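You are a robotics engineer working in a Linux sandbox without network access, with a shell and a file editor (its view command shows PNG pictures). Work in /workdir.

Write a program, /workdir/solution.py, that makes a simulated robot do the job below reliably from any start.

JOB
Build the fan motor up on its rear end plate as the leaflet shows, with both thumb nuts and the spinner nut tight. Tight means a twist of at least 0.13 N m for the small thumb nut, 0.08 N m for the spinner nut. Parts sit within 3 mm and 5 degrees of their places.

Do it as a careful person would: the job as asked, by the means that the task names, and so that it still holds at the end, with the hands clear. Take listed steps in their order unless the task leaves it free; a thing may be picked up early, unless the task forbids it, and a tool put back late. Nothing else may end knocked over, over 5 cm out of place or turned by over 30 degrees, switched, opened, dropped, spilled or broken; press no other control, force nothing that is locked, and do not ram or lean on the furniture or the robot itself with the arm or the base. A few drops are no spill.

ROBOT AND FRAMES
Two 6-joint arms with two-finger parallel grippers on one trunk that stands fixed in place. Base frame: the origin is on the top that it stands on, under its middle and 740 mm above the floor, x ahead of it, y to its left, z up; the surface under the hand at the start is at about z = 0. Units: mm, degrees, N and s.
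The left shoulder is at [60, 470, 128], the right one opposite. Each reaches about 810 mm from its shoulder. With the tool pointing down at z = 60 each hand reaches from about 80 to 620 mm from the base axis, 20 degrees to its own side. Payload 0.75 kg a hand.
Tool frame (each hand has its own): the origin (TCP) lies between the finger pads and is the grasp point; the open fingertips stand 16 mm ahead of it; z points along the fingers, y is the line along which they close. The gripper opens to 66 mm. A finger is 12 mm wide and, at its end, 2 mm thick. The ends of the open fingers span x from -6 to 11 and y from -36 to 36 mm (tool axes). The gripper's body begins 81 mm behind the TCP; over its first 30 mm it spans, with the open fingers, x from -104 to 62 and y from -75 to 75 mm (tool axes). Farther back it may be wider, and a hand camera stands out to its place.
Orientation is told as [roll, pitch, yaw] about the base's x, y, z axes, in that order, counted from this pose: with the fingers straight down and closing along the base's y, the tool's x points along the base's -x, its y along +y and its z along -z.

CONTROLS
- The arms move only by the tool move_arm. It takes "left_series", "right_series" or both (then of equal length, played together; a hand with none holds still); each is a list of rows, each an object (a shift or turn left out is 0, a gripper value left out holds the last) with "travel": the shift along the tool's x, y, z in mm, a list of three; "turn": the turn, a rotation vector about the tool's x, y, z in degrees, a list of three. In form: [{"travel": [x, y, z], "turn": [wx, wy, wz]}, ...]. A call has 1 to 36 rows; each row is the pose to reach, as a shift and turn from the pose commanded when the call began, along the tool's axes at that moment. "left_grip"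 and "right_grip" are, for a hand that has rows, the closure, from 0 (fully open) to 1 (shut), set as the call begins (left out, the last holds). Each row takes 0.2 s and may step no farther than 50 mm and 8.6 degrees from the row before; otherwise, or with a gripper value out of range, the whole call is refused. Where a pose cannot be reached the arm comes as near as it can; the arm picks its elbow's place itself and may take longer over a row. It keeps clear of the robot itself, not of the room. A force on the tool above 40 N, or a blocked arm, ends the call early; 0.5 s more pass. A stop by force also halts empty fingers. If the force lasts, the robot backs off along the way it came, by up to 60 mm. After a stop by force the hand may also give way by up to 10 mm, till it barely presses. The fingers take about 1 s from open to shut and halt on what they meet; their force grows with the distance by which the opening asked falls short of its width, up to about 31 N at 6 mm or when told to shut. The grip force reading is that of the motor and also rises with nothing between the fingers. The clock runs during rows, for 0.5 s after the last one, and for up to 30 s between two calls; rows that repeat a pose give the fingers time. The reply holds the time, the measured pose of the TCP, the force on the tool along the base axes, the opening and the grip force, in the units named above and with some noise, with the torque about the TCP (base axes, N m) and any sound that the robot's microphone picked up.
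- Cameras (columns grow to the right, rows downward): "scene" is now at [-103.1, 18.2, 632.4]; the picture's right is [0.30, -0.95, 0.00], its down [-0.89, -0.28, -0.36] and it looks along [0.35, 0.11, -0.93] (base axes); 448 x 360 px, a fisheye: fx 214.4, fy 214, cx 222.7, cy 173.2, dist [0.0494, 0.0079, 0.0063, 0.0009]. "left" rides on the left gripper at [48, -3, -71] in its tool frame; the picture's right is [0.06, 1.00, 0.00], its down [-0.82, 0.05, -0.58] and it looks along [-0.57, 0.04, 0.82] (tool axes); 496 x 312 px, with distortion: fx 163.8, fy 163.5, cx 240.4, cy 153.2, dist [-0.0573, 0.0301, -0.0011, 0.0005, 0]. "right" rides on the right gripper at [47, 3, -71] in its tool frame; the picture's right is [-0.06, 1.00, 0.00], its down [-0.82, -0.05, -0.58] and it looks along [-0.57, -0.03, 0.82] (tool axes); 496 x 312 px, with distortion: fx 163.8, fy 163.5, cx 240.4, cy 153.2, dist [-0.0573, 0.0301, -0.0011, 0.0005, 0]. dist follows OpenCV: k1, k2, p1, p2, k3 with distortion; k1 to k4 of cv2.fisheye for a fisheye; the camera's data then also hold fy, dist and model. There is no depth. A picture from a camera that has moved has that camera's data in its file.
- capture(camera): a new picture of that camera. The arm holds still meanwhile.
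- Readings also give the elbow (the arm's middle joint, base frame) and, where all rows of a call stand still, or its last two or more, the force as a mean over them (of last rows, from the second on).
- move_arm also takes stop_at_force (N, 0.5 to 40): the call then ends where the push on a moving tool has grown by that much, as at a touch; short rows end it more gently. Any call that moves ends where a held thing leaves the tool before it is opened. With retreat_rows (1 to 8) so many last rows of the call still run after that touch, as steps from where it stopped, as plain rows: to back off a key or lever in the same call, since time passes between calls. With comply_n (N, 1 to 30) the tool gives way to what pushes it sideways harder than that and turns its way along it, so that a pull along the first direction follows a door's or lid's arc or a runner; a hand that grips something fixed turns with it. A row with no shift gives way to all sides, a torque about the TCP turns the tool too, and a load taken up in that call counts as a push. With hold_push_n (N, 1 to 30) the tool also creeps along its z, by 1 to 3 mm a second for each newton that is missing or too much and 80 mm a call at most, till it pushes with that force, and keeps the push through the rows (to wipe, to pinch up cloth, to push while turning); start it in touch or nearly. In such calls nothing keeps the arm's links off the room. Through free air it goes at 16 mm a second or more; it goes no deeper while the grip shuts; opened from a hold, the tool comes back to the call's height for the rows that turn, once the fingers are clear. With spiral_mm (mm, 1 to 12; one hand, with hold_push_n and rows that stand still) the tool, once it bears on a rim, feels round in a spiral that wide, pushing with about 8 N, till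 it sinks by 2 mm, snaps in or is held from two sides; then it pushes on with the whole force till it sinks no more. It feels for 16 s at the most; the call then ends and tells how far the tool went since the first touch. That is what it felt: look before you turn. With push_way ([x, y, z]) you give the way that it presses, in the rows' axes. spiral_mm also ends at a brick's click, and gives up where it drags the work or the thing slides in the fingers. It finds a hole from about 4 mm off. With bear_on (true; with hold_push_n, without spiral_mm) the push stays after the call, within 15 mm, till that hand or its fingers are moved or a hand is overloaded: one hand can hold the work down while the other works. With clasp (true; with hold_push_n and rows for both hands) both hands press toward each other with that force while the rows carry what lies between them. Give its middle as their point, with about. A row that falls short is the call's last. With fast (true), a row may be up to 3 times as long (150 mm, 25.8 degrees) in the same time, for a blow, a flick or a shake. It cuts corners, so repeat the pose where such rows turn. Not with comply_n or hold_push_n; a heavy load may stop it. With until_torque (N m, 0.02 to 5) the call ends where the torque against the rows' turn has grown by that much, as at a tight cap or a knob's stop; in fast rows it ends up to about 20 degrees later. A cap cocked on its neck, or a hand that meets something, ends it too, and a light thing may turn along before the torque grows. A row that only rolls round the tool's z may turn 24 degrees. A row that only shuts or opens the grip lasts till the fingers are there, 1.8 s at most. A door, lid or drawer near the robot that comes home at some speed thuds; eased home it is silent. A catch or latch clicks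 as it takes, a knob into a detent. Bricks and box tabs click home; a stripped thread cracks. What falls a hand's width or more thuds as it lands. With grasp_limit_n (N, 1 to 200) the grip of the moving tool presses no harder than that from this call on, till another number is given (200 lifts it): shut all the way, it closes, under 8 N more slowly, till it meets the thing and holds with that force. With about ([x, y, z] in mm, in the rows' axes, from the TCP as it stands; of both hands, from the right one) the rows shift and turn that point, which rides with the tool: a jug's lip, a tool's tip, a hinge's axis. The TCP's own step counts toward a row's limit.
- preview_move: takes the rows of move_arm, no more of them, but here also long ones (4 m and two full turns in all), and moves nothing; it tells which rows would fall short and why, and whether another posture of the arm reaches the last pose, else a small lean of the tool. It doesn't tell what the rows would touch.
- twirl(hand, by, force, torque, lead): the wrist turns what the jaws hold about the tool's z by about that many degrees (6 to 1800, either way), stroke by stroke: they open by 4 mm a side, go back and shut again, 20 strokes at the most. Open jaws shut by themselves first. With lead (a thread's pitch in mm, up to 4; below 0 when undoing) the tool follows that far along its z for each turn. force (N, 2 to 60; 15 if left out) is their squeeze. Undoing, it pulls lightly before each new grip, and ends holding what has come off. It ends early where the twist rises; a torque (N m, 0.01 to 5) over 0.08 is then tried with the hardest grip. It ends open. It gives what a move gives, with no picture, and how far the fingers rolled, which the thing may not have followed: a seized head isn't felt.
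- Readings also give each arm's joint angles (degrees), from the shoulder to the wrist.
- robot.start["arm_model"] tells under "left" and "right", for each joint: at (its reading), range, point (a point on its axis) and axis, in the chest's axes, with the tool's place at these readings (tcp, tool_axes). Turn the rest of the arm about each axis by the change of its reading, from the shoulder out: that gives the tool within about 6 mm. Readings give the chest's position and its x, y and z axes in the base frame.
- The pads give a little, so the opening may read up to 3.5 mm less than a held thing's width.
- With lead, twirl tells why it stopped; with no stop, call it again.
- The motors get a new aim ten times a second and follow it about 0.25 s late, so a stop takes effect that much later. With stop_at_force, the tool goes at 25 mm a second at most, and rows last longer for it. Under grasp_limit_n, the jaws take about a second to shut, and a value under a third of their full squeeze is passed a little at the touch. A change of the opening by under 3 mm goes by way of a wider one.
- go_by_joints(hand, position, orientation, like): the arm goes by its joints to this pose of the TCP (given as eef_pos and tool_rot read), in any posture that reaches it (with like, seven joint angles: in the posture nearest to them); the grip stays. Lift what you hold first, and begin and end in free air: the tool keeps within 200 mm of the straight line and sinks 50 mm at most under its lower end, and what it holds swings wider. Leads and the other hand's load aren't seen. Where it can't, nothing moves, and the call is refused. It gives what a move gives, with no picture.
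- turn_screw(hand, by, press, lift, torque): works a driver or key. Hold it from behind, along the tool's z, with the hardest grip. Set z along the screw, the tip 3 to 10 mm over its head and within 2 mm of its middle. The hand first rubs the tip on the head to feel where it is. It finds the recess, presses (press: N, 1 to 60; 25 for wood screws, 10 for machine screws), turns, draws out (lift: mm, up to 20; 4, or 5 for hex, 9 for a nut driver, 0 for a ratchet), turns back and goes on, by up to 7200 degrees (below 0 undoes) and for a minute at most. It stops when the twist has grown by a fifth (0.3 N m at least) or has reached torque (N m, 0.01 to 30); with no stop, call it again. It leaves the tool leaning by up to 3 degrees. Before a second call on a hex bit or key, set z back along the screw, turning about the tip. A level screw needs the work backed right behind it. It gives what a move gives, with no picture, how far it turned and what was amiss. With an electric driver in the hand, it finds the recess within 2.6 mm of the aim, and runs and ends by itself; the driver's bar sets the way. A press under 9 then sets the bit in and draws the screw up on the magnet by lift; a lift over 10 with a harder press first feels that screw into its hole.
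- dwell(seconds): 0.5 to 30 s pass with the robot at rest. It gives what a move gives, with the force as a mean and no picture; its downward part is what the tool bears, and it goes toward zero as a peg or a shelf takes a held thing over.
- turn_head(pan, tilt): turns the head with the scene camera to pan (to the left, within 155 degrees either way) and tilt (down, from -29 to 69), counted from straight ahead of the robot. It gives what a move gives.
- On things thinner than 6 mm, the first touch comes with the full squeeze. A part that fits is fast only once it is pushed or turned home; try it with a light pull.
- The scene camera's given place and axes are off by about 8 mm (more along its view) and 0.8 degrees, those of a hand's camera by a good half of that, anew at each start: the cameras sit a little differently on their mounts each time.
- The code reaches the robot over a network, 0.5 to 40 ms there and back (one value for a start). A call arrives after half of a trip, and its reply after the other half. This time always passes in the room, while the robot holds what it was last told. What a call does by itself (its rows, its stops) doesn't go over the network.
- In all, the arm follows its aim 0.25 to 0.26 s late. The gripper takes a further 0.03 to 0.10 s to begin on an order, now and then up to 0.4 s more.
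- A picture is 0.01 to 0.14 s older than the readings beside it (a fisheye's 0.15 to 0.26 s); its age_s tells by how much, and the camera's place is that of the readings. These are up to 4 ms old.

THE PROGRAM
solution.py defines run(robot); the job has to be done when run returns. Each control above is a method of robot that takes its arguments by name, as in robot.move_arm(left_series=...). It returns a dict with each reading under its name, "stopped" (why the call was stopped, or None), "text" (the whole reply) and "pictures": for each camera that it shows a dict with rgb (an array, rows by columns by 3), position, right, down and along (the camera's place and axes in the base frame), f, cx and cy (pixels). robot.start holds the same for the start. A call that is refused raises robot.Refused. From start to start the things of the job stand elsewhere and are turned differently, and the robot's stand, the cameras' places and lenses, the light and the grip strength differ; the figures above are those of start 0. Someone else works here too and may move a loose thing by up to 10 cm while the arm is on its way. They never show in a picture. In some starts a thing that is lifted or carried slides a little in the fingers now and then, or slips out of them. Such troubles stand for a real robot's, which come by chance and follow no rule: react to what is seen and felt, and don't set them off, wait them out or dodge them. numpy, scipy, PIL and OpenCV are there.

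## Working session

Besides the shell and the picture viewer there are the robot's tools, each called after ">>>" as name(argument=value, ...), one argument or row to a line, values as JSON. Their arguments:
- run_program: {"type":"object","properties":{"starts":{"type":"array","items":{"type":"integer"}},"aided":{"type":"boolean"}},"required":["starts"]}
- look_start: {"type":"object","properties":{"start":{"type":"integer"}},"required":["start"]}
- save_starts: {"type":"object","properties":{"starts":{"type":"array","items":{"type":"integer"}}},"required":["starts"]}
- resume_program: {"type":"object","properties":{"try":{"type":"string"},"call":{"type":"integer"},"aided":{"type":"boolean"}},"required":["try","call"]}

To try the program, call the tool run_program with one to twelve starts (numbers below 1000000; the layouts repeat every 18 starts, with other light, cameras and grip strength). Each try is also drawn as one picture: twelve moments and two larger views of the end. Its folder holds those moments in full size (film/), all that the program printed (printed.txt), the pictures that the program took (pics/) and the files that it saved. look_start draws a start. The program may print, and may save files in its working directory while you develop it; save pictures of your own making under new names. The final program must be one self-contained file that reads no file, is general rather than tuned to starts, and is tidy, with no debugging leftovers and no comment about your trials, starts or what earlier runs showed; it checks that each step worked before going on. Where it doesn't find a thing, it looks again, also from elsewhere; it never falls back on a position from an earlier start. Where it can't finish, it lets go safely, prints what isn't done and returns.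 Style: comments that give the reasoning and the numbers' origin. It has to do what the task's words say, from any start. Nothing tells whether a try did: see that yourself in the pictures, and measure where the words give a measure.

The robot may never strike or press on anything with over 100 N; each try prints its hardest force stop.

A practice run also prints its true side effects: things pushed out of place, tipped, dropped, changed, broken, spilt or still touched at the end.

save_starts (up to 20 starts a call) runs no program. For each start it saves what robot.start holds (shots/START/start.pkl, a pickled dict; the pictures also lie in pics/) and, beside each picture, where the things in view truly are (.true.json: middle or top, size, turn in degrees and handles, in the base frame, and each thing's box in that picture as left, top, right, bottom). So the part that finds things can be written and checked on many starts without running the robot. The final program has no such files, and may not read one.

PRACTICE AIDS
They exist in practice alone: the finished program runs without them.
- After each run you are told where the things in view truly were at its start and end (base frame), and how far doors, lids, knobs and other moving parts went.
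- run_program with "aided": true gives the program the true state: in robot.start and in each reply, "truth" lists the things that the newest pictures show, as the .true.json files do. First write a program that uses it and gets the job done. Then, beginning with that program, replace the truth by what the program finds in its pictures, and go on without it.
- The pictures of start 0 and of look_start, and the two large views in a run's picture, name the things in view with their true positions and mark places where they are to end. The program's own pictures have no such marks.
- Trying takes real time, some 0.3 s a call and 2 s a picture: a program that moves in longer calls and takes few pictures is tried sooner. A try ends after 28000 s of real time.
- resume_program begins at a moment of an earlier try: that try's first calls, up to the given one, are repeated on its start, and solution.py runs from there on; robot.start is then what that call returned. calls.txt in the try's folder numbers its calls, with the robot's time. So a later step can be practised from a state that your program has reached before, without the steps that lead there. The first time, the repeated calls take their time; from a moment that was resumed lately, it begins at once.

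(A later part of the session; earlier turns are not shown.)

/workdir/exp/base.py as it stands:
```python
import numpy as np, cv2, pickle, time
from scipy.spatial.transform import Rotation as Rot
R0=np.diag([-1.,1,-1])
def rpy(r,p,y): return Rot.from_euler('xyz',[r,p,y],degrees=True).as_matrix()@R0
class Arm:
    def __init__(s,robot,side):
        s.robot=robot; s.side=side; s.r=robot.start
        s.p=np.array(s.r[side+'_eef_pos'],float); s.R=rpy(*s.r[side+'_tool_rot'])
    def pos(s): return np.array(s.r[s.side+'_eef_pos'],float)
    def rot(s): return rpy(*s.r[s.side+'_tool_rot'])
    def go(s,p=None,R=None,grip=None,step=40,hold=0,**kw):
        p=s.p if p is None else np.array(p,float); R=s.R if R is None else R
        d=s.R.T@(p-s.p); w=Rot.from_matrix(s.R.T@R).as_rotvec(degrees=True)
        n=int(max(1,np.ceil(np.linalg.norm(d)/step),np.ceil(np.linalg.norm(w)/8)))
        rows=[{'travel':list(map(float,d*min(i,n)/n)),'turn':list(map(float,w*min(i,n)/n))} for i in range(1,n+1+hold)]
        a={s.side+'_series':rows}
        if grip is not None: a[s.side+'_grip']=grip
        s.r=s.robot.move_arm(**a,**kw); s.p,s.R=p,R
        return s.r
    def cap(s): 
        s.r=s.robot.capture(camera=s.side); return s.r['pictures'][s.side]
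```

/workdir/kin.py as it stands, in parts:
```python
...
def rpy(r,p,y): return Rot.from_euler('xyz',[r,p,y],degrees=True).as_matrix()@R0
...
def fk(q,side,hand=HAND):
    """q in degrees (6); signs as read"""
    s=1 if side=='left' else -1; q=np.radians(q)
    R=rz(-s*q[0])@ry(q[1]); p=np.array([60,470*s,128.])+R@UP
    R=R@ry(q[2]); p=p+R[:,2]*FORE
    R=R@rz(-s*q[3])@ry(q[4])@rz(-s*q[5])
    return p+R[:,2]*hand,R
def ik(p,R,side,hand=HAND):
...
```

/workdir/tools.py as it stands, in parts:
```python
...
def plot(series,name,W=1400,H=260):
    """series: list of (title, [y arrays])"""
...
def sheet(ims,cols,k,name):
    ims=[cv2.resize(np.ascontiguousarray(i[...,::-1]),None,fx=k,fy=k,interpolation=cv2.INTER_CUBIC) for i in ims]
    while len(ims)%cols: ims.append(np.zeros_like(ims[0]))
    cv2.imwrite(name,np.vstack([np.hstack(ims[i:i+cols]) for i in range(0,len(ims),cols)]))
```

View /workdir/v/a.png

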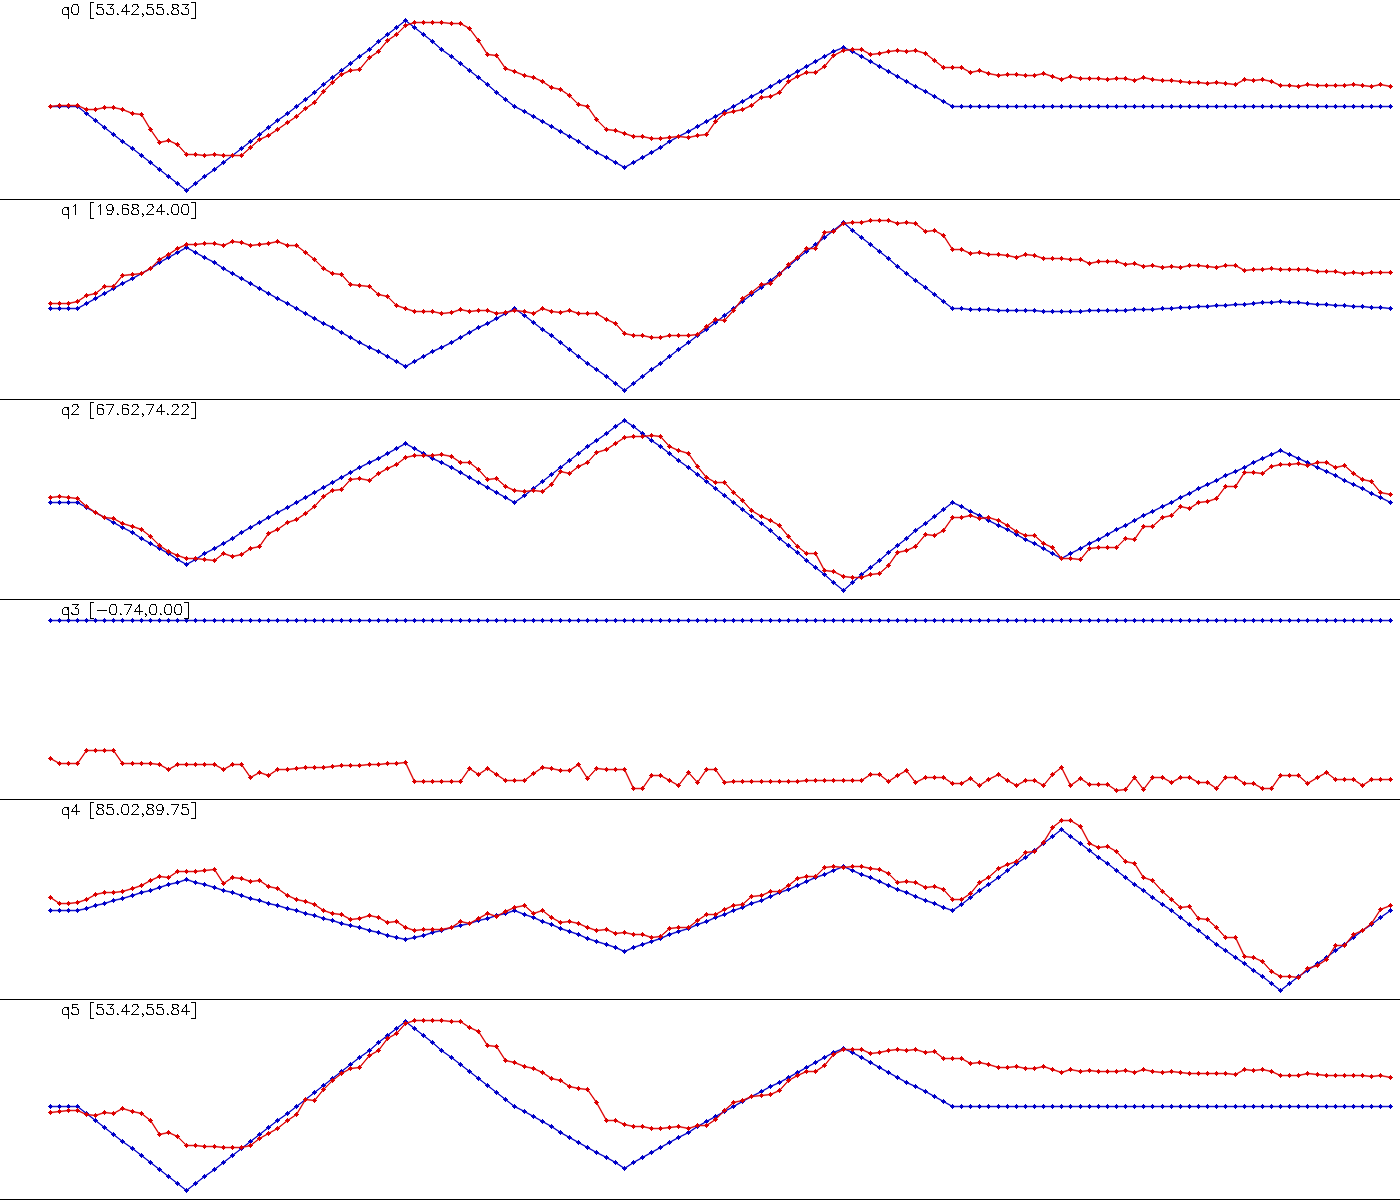

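```bash
cd /workdir; cat >> kin.py <<'E'
def jac(q,side):
    p,R=fk(q,side); J=np.zeros((6,6))
    for i in range(6):
        d=np.array(q,float); d[i]+=1e-3; p2,R2=fk(d,side)
        J[:3,i]=(p2-p)/np.radians(1e-3)/1000; J[3:,i]=Rot.from_matrix(R2@R.T).as_rotvec()/np.radians(1e-3)
    return J
E
python3 - <<'E'
from tools import *; from kin import *
np.set_printoptions(precision=3,suppress=True,linewidth=200)
log=pickle.load(open('runs/004_start1/log.pkl','rb'))
L=log[1:149]
qc=np.array([ik(l['cmd'],l['cmdR'],'left') for l in L]); qr=np.array([ik(np.array(l['r']['left_eef_pos']),rpy(*l['r']['left_tool_rot']),'left') for l in L])
tau=np.array([jac(q,'left').T@np.r_[l['r']['left_force'],l['r']['left_moment']] for q,l in zip(qr,L)])
e=qc-qr; S=[]
for i in range(6):
    A=np.c_[e[:,i],np.ones(len(e))]; c=np.linalg.lstsq(A,tau[:,i],rcond=None)[0]
    print(i,c,'res',np.std(A@c-tau[:,i]),'tau range',tau[:,i].min(),tau[:,i].max())
    S.append(('tau%d'%i,[A@c,tau[:,i]]))
plot(S,'v/a.png',H=170)
E
```

```text
0 [-0.37  -0.051] res 0.22372759945760357 tau range -0.6698051210682224 0.6825231018591369
1 [0.373 0.523] res 0.49093320404559343 tau range -0.793675340699093 1.3410203621615642
2 [-3.331  0.293] res 0.7668586304704534 tau range -2.3767225733547424 2.382400117893762
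3 [-0.217  0.18 ] res 0.11502817158223105 tau range -0.2610583941237038 0.30371456653862783
4 [3.522 0.651] res 0.9133388681086584 tau range -1.6909241781067978 1.5634919096076145
5 [-0.19  -0.051] res 0.022358940627190918 tau range -0.10108646055044307 0.10100011120502018
```

View /workdir/v/a.png

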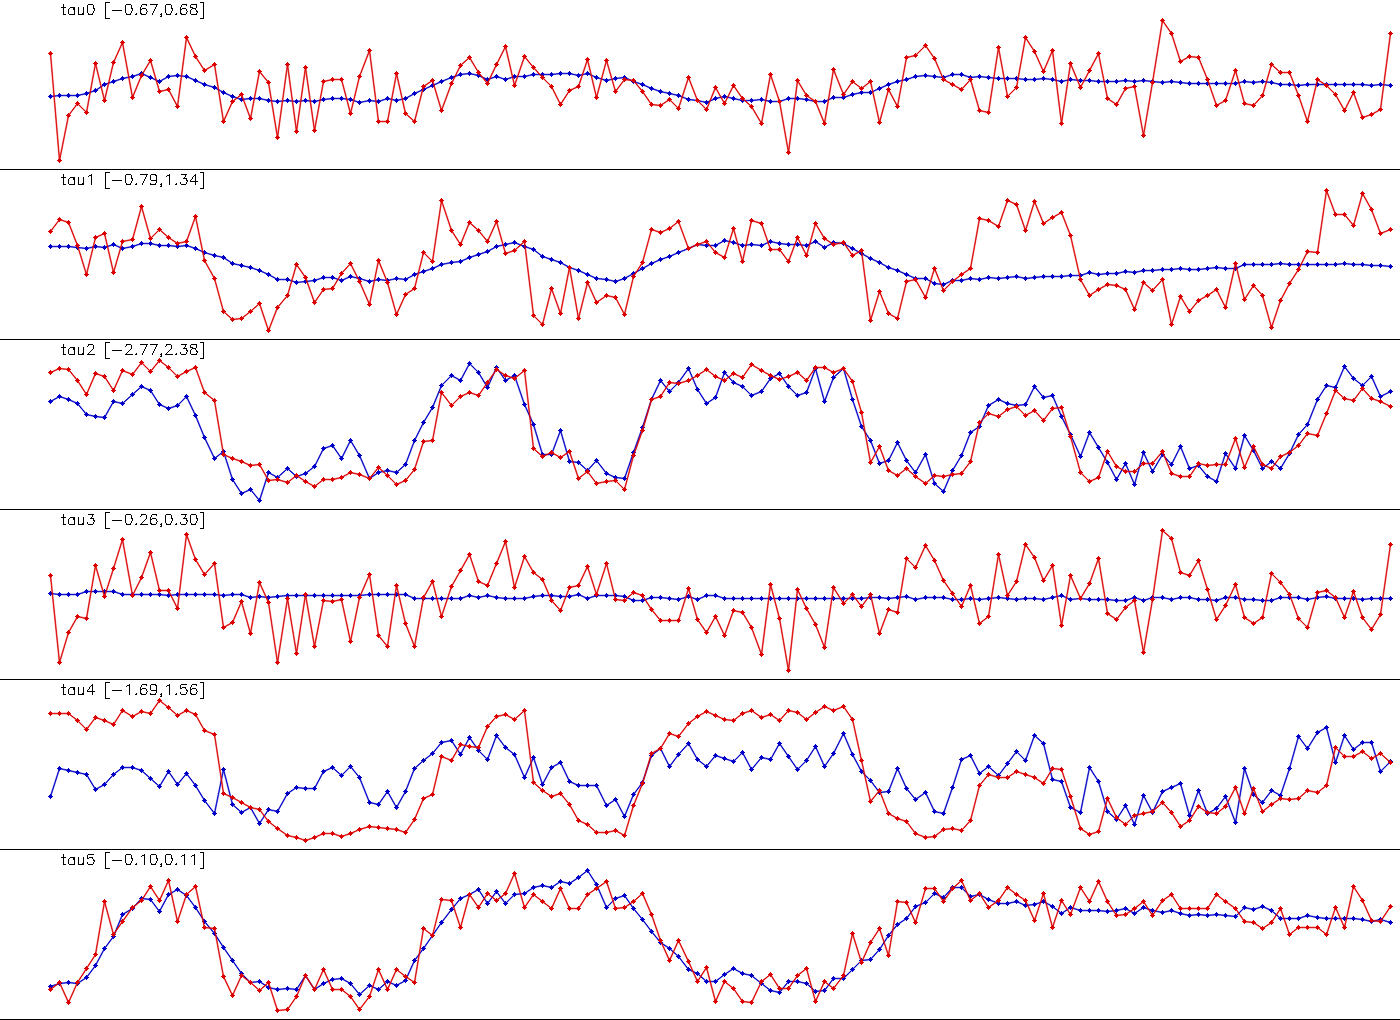

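```bash
cd /workdir; (cat exp/base.py; sed -n '5,$p' kin.py) > solution.py; cat >> solution.py <<'E'
def run(robot):
    A={s:Arm(robot,s) for s in('left','right')}; log=[]; t00=time.time()
    import datetime; print(datetime.datetime.now())
    def go(a,tag,p=None,R=None,shot=False,**kw):
        t=time.time(); r=a.go(p,R,**kw); dt=time.time()-t
        pic=robot.capture(camera=a.side)['pictures'][a.side] if shot else None
        log.append(dict(tag=tag,side=a.side,cmd=a.p.copy(),cmdR=a.R.copy(),r={k:v for k,v in r.items() if k!='pictures'},pic=pic,dt=dt))
    for s,a in A.items():
        p=[300,420 if s=='left' else -420,300]; t=time.time()
        r=robot.go_by_joints(hand=s,position=p,orientation=[0,0,0]); a.p=np.array(p,float); a.R=rpy(0,0,0); a.r=r
        print(s,time.time()-t,r['time'],r[s+'_eef_pos'],r[s+'_tool_rot'],r['text'][:60])
    for pan in (0,25,-25):
        r=robot.turn_head(pan=pan,tilt=69); log.append(dict(tag='scene',side='scene',r=None,pic=robot.capture(camera='scene')['pictures']['scene']))
    for s,a in A.items():
        k=1 if s=='left' else -1
        for x,y in ((400,360),(400,160),(380,20),(260,10),(260,190),(260,380),(150,220),(160,60)):
            go(a,'survey',[x,k*y,200],rpy(0,12,0),shot=True,hold=2)
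        if s=='left':
            for yaw in (-90,-45,0,45,90):
                R=rpy(0,0,yaw); go(a,'fix',np.array([310,90,185])+25*R[:,0],R,shot=True,hold=2)
            go(a,'shut',[300,200,200],rpy(0,0,0),grip=1,hold=6,shot=True)
            go(a,'shut',grip=0.8,hold=4,shot=True)
            q=ik(a.p,a.R,s)
            for j,d in ((4,.04),(3,.04),(0,.04)):
                for i in [1]*10+[-1]*10:
                    q[j]+=i*d; go(a,'micro%d'%j,*fk(q,s))
            go(a,'open',grip=0,hold=4)
        go(a,'park',[260,k*400,300],rpy(0,0,0))
    pickle.dump(log,open('log.pkl','wb')); print(datetime.datetime.now(),time.time()-t00)
E
```

```text
(no output)
```

>>> run_program(
  starts=[1,2,5],
  aided=true,
)

```text
start 1: the program ran to its end; ended at 104 s after 117 calls; force stops 0; side effects: none; picture: runs/005_start1/film.png
truly, at the start (base frame, mm): motor bearing middle [256.0, 190.0, 21.0], turned -78.0 degrees; motor bearing middle [246.0, 243.0, 21.0], turned -78.0 degrees; stud sleeve middle [293.0, -113.0, 8.0], turned 32.0 degrees; stud sleeve middle [303.0, 238.0, 8.0], turned -110.0 degrees; stud sleeve middle [171.0, -12.0, 8.0], turned 135.0 degrees; stud sleeve middle [403.0, 63.0, 8.0], turned -2.0 degrees; wound stator middle [233.0, 408.0, 18.0], turned 82.0 degrees; motor rotor middle [172.0, 173.0, 64.0], turned -126.0 degrees; shaft spacer middle [460.0, 46.0, 7.0], turned 66.0 degrees; front end plate middle [244.0, 116.0, 9.0], turned -172.0 degrees; fibre washer middle [449.0, 275.0, 18.0], turned -118.0 degrees; fibre washer middle [418.0, 292.0, 18.0], turned -118.0 degrees; drive collar middle [182.0, -146.0, 5.0], turned 83.0 degrees; fan impeller middle [392.0, -91.0, 11.0], turned 106.0 degrees; small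 thumb nut middle [236.0, 23.0, 7.0], turned 53.0 degrees; small thumb nut middle [218.0, -117.0, 7.0], turned -163.0 degrees
truly, at the end (base frame, mm): motor bearing middle [256.0, 190.0, 21.0], turned -78.0 degrees; motor bearing middle [246.0, 243.0, 21.0], turned -78.0 degrees; stud sleeve middle [293.0, -113.0, 8.0], turned 32.0 degrees; stud sleeve middle [303.0, 238.0, 8.0], turned -110.0 degrees; stud sleeve middle [171.0, -12.0, 8.0], turned 135.0 degrees; stud sleeve middle [403.0, 63.0, 8.0], turned -2.0 degrees; wound stator middle [233.0, 408.0, 18.0], turned 82.0 degrees; motor rotor middle [172.0, 173.0, 64.0], turned -126.0 degrees; shaft spacer middle [460.0, 46.0, 7.0], turned 66.0 degrees; front end plate middle [244.0, 116.0, 9.0], turned -172.0 degrees; fibre washer middle [449.0, 275.0, 18.0], turned -118.0 degrees; fibre washer middle [418.0, 292.0, 18.0], turned -118.0 degrees; drive collar middle [182.0, -146.0, 5.0], turned 83.0 degrees; fan impeller middle [392.0, -91.0, 11.0], turned 106.0 degrees; small thumb nut middle [236.0, 23.0, 7.0], turned 53.0 degrees; small thumb nut middle [218.0, -117.0, 7.0], turned -163.0 degrees
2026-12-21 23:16:03.154663
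left 0.8407654762268066 0.9 [302.2, 418.2, 294.7] [0.4, 0.8, -0.1] time: 0.9
left_eef_pos: [302.2, 418.2, 294.7]
left_tool_rot:
right 0.7997922897338867 1.9 [302.5, -420.8, 296.8] [-0.1, 0.9, 0.2] time: 1.9
left_eef_pos: [301.5, 418.5, 294.9]
left_tool_rot:
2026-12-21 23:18:06.088448 122.93381762504578

start 2: the program ran to its end; ended at 104 s after 117 calls; force stops 0; side effects: none; picture: runs/005_start2/film.png
truly, at the start (base frame, mm): motor bearing middle [253.0, 178.0, 21.0], turned -109.0 degrees; motor bearing middle [270.0, 229.0, 21.0], turned -109.0 degrees; stud sleeve middle [168.0, 139.0, 8.0], turned 88.0 degrees; stud sleeve middle [264.0, 60.0, 8.0], turned 42.0 degrees; stud sleeve middle [404.0, 75.0, 8.0], turned 46.0 degrees; wound stator middle [389.0, 3.0, 18.0], turned 64.0 degrees; motor rotor middle [127.0, 54.0, 64.0], turned 7.0 degrees; shaft spacer middle [325.0, 301.0, 7.0], turned -128.0 degrees; front end plate middle [224.0, 333.0, 5.0], turned 76.0 degrees; fibre washer middle [406.0, 241.0, 18.0], turned -92.0 degrees; fibre washer middle [370.0, 242.0, 18.0], turned -92.0 degrees; drive collar middle [449.0, -250.0, 5.0], turned -14.0 degrees; fan impeller middle [415.0, -138.0, 11.0], turned -92.0 degrees; small thumb nut middle [389.0, -281.0, 7.0], turned 118.0 degrees; spinner nut middle [255.0, 15.0, 12.0], turned -70.0 degrees; rotor block middle [275.0, -95.0, 13.0], turned -90.0 degrees
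truly, at the end (base frame, mm): motor bearing middle [253.0, 178.0, 21.0], turned -109.0 degrees; motor bearing middle [270.0, 229.0, 21.0], turned -109.0 degrees; stud sleeve middle [264.0, 60.0, 8.0], turned 42.0 degrees; stud sleeve middle [404.0, 75.0, 8.0], turned 46.0 degrees; wound stator middle [389.0, 3.0, 18.0], turned 64.0 degrees; motor rotor middle [127.0, 54.0, 64.0], turned 7.0 degrees; shaft spacer middle [325.0, 301.0, 7.0], turned -128.0 degrees; front end plate middle [224.0, 333.0, 5.0], turned 76.0 degrees; fibre washer middle [406.0, 241.0, 18.0], turned -92.0 degrees; fibre washer middle [370.0, 242.0, 18.0], turned -92.0 degrees; drive collar middle [449.0, -250.0, 5.0], turned -14.0 degrees; fan impeller middle [415.0, -138.0, 11.0], turned -92.0 degrees; spinner nut middle [255.0, 15.0, 12.0], turned -70.0 degrees; wide wedge middle [297.0, -346.0, 26.0], turned -90.0 degrees; wide wedge middle [369.0, -384.0, 26.0], turned -90.0 degrees; wide wedge block middle [315.0, -365.0, 9.0], turned -90.0 degrees
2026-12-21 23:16:05.093801
left 1.3080909252166748 1.5 [302.8, 417.5, 296.1] [0.2, 0.8, -0.1] time: 1.5
left_eef_pos: [302.8, 417.5, 296.1]
left_tool_rot:
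right 1.6290545463562012 3.2 [301.7, -418.3, 297.0] [-0.2, 1.1, -0.2] time: 3.2
left_eef_pos: [302.4, 418.2, 295.9]
left_tool_rot:
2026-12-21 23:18:07.516327 122.42254710197449

start 5: the program ran to its end; ended at 104 s after 117 calls; force stops 0; side effects: none; picture: runs/005_start5/film.png
truly, at the start (base frame, mm): motor bearing middle [158.0, 189.0, 21.0], turned -111.0 degrees; motor bearing middle [177.0, 240.0, 21.0], turned -111.0 degrees; stud sleeve middle [390.0, 35.0, 8.0], turned 16.0 degrees; stud sleeve middle [172.0, -26.0, 8.0], turned -29.0 degrees; stud sleeve middle [243.0, 25.0, 8.0], turned 130.0 degrees; stud sleeve middle [387.0, 355.0, 8.0], turned 159.0 degrees; wound stator middle [110.0, 33.0, 18.0], turned 173.0 degrees; motor rotor middle [252.0, 134.0, 64.0], turned -23.0 degrees; front end plate middle [328.0, 351.0, 5.0], turned -88.0 degrees; drive collar middle [147.0, -114.0, 5.0], turned -8.0 degrees; fan impeller middle [403.0, -111.0, 11.0], turned 177.0 degrees; small thumb nut middle [433.0, 48.0, 7.0], turned 11.0 degrees; small thumb nut middle [306.0, 163.0, 7.0], turned 36.0 degrees; spinner nut middle [272.0, -124.0, 12.0], turned -130.0 degrees; rotor block middle [275.0, -45.0, 13.0], turned -90.0 degrees; parts rest middle [410.0, 220.0, 9.0], turned -90.0 degrees
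truly, at the end (base frame, mm): motor bearing middle [158.0, 189.0, 21.0], turned -111.0 degrees; motor bearing middle [177.0, 240.0, 21.0], turned -111.0 degrees; stud sleeve middle [390.0, 35.0, 8.0], turned 16.0 degrees; stud sleeve middle [172.0, -26.0, 8.0], turned -29.0 degrees; stud sleeve middle [243.0, 25.0, 8.0], turned 130.0 degrees; stud sleeve middle [387.0, 355.0, 8.0], turned 159.0 degrees; wound stator middle [110.0, 33.0, 18.0], turned 173.0 degrees; motor rotor middle [252.0, 134.0, 64.0], turned -23.0 degrees; shaft spacer middle [423.0, 319.0, 7.0], turned 149.0 degrees; front end plate middle [328.0, 351.0, 5.0], turned -88.0 degrees; fibre washer middle [428.0, 270.0, 18.0], turned -90.0 degrees; fibre washer middle [392.0, 270.0, 18.0], turned -90.0 degrees; drive collar middle [147.0, -114.0, 5.0], turned -8.0 degrees; fan impeller middle [403.0, -111.0, 11.0], turned 177.0 degrees; small thumb nut middle [433.0, 48.0, 7.0], turned 11.0 degrees; small thumb nut middle [306.0, 163.0, 7.0], turned 36.0 degrees
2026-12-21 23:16:02.289637
left 1.2503676414489746 1.2 [301.5, 417.8, 296.7] [0.2, 0.9, 0.0] time: 1.2
left_eef_pos: [301.5, 417.8, 296.7]
left_tool_rot:
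right 1.5166304111480713 3.4 [301.6, -418.2, 297.0] [-0.1, 0.9, -0.1] time: 3.4
left_eef_pos: [301.0, 418.1, 295.8]
left_tool_rot:
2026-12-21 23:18:04.619866 122.33024668693542
```

```bash
ls /workdir/runs
```

```text
002_start1
003_start1
004_start1
005_start1
005_start2
005_start5
```

```bash
cd /workdir; python3 - <<'E'
from tools import *; from kin import *
np.set_printoptions(precision=2,suppress=True,linewidth=200)
S=[]
for n in (1,2):
    log=pickle.load(open(f'runs/005_start{n}/log.pkl','rb'))
    L=[l for l in log if l['tag'].startswith('micro')]
    qc=np.array([ik(l['cmd'],l['cmdR'],'left') for l in L]); qr=np.array([ik(np.array(l['r']['left_eef_pos']),rpy(*l['r']['left_tool_rot']),'left') for l in L])
    cp=np.array([l['cmd'] for l in L]); rp=np.array([l['r']['left_eef_pos'] for l in L])
    a=np.radians(-qc[0,0]); rad=np.array([np.cos(a),np.sin(a),0]); tan=np.array([-np.sin(a),np.cos(a),0])
    S+=[('rad',[(cp-cp[0])@rad,(rp-rp[0])@rad]),('tan',[(cp-cp[0])@tan,(rp-rp[0])@tan]),('z',[cp[:,2]-cp[0,2],rp[:,2]-rp[0,2]])]
    if n==1:
      for l in log:
        if l['tag'] in('survey','fix','shut'):
            s=l['side']; print(s,l['tag'],ik(l['cmd'],l['cmdR'],s),ik(np.array(l['r'][s+'_eef_pos']),rpy(*l['r'][s+'_tool_rot']),s)-ik(l['cmd'],l['cmdR'],s),l['r'][s+'_grip_width'])
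    print(np.mean([l['dt'] for l in L]))
plot(S,'v/a.png',H=150)
sheet([l['pic']['rgb'] for l in log if l['pic'] and l['side']!='scene'][:16],4,1,'v/b.png')
E
```

```text
left survey [16.08  7.45 86.78  3.33 97.3  16.17] [-0.01  0.14  1.   -0.19 -0.04 -0.01] 65.9
left survey [ 39.09  27.94  56.22   7.8  105.07  40.51] [-0.14  0.64  0.44 -0.24  0.14 -0.35] 65.9
left survey [ 51.22  53.9   11.23  11.01 121.98  56.48] [-3.97 -2.22  4.21 -0.82 -0.12 -4.34] 65.9
left survey [ 62.29  36.4   41.78  11.11 107.16  65.08] [-3.37 -9.64 19.32 -0.91 -6.81 -5.16] 65.9
left survey [49.21  2.25 93.45  9.06 92.18 48.93] [-6.12 -4.64  7.04 -0.96 -0.04 -5.99] 65.9
left survey [ 20.43 -18.76 115.57   4.17  94.44  20.35] [-11.22  -0.08   0.84  -2.3    0.55 -10.99] 65.9
left survey [ 62.24 -14.06 111.3   10.61  88.43  61.42] [-7.17 -7.41  7.64 -0.95  2.12 -6.95] 65.9
left survey [70.95 14.73 76.68 11.34 92.51 71.06] [-3.55 -8.23 13.18 -0.51 -3.11 -4.24] 65.9
left fix [ 54.85  14.9   78.46  -0.    86.64 -35.15] [-4.65 -6.88 10.39 -0.07 -2.79 -4.44] 65.9
left fix [57.33 14.14 79.56 -0.   86.3  12.33] [-5.   -6.02 10.44 -0.01 -2.9  -5.2 ] 65.9
left fix [59.37 16.42 76.24 -0.   87.34 59.37] [-4.56 -7.52 12.12  0.05 -3.46 -4.57] 65.9
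left fix [ 59.71  20.44  70.19  -0.    89.37 104.71] [-4.49 -7.67 12.77  0.13 -3.8  -4.7 ] 65.9
left fix [ 58.31  23.91  64.78  -0.    91.31 148.31] [-3.9  -7.89 13.58  0.05 -4.41 -4.6 ] 65.9
left shut [48.37  0.56 94.68 -0.   84.76 48.37] [-6.26 -4.47  7.05 -0.14 -1.1  -6.05] 0.1
left shut [48.37  0.56 94.68 -0.   84.76 48.37] [-6.32 -4.58  7.16 -0.07 -1.16 -6.12] 12.9
right survey [16.08  7.45 86.78  3.33 97.3  16.17] [-0.17  0.31  1.   -0.06 -0.36 -0.15] 65.9
right survey [ 39.09  27.94  56.22   7.8  105.07  40.51] [-0.32  0.32  1.88 -0.1  -0.86 -0.63] 65.9
right survey [ 51.22  53.9   11.23  11.01 121.98  56.48] [-3.78 -1.41  3.94 -0.75  0.03 -4.31] 65.9
right survey [ 62.29  36.4   41.78  11.11 107.16  65.08] [-3.31 -9.24 19.82 -0.83 -7.05 -4.97] 65.9
right survey [49.21  2.25 93.45  9.06 92.18 48.93] [-5.57 -4.44  6.82 -0.8  -0.43 -5.54] 65.9
right survey [ 20.43 -18.76 115.57   4.17  94.44  20.35] [-10.25  -0.19   0.85  -1.93   0.49 -10.11] 65.9
right survey [ 62.24 -14.06 111.3   10.61  88.43  61.42] [-6.36 -6.78  7.55 -0.78  1.38 -6.25] 65.9
right survey [70.95 14.73 76.68 11.34 92.51 71.06] [-2.98 -7.92 12.74 -0.41 -3.19 -3.66] 65.9
0.7170858939488729
0.7257340590159098
```

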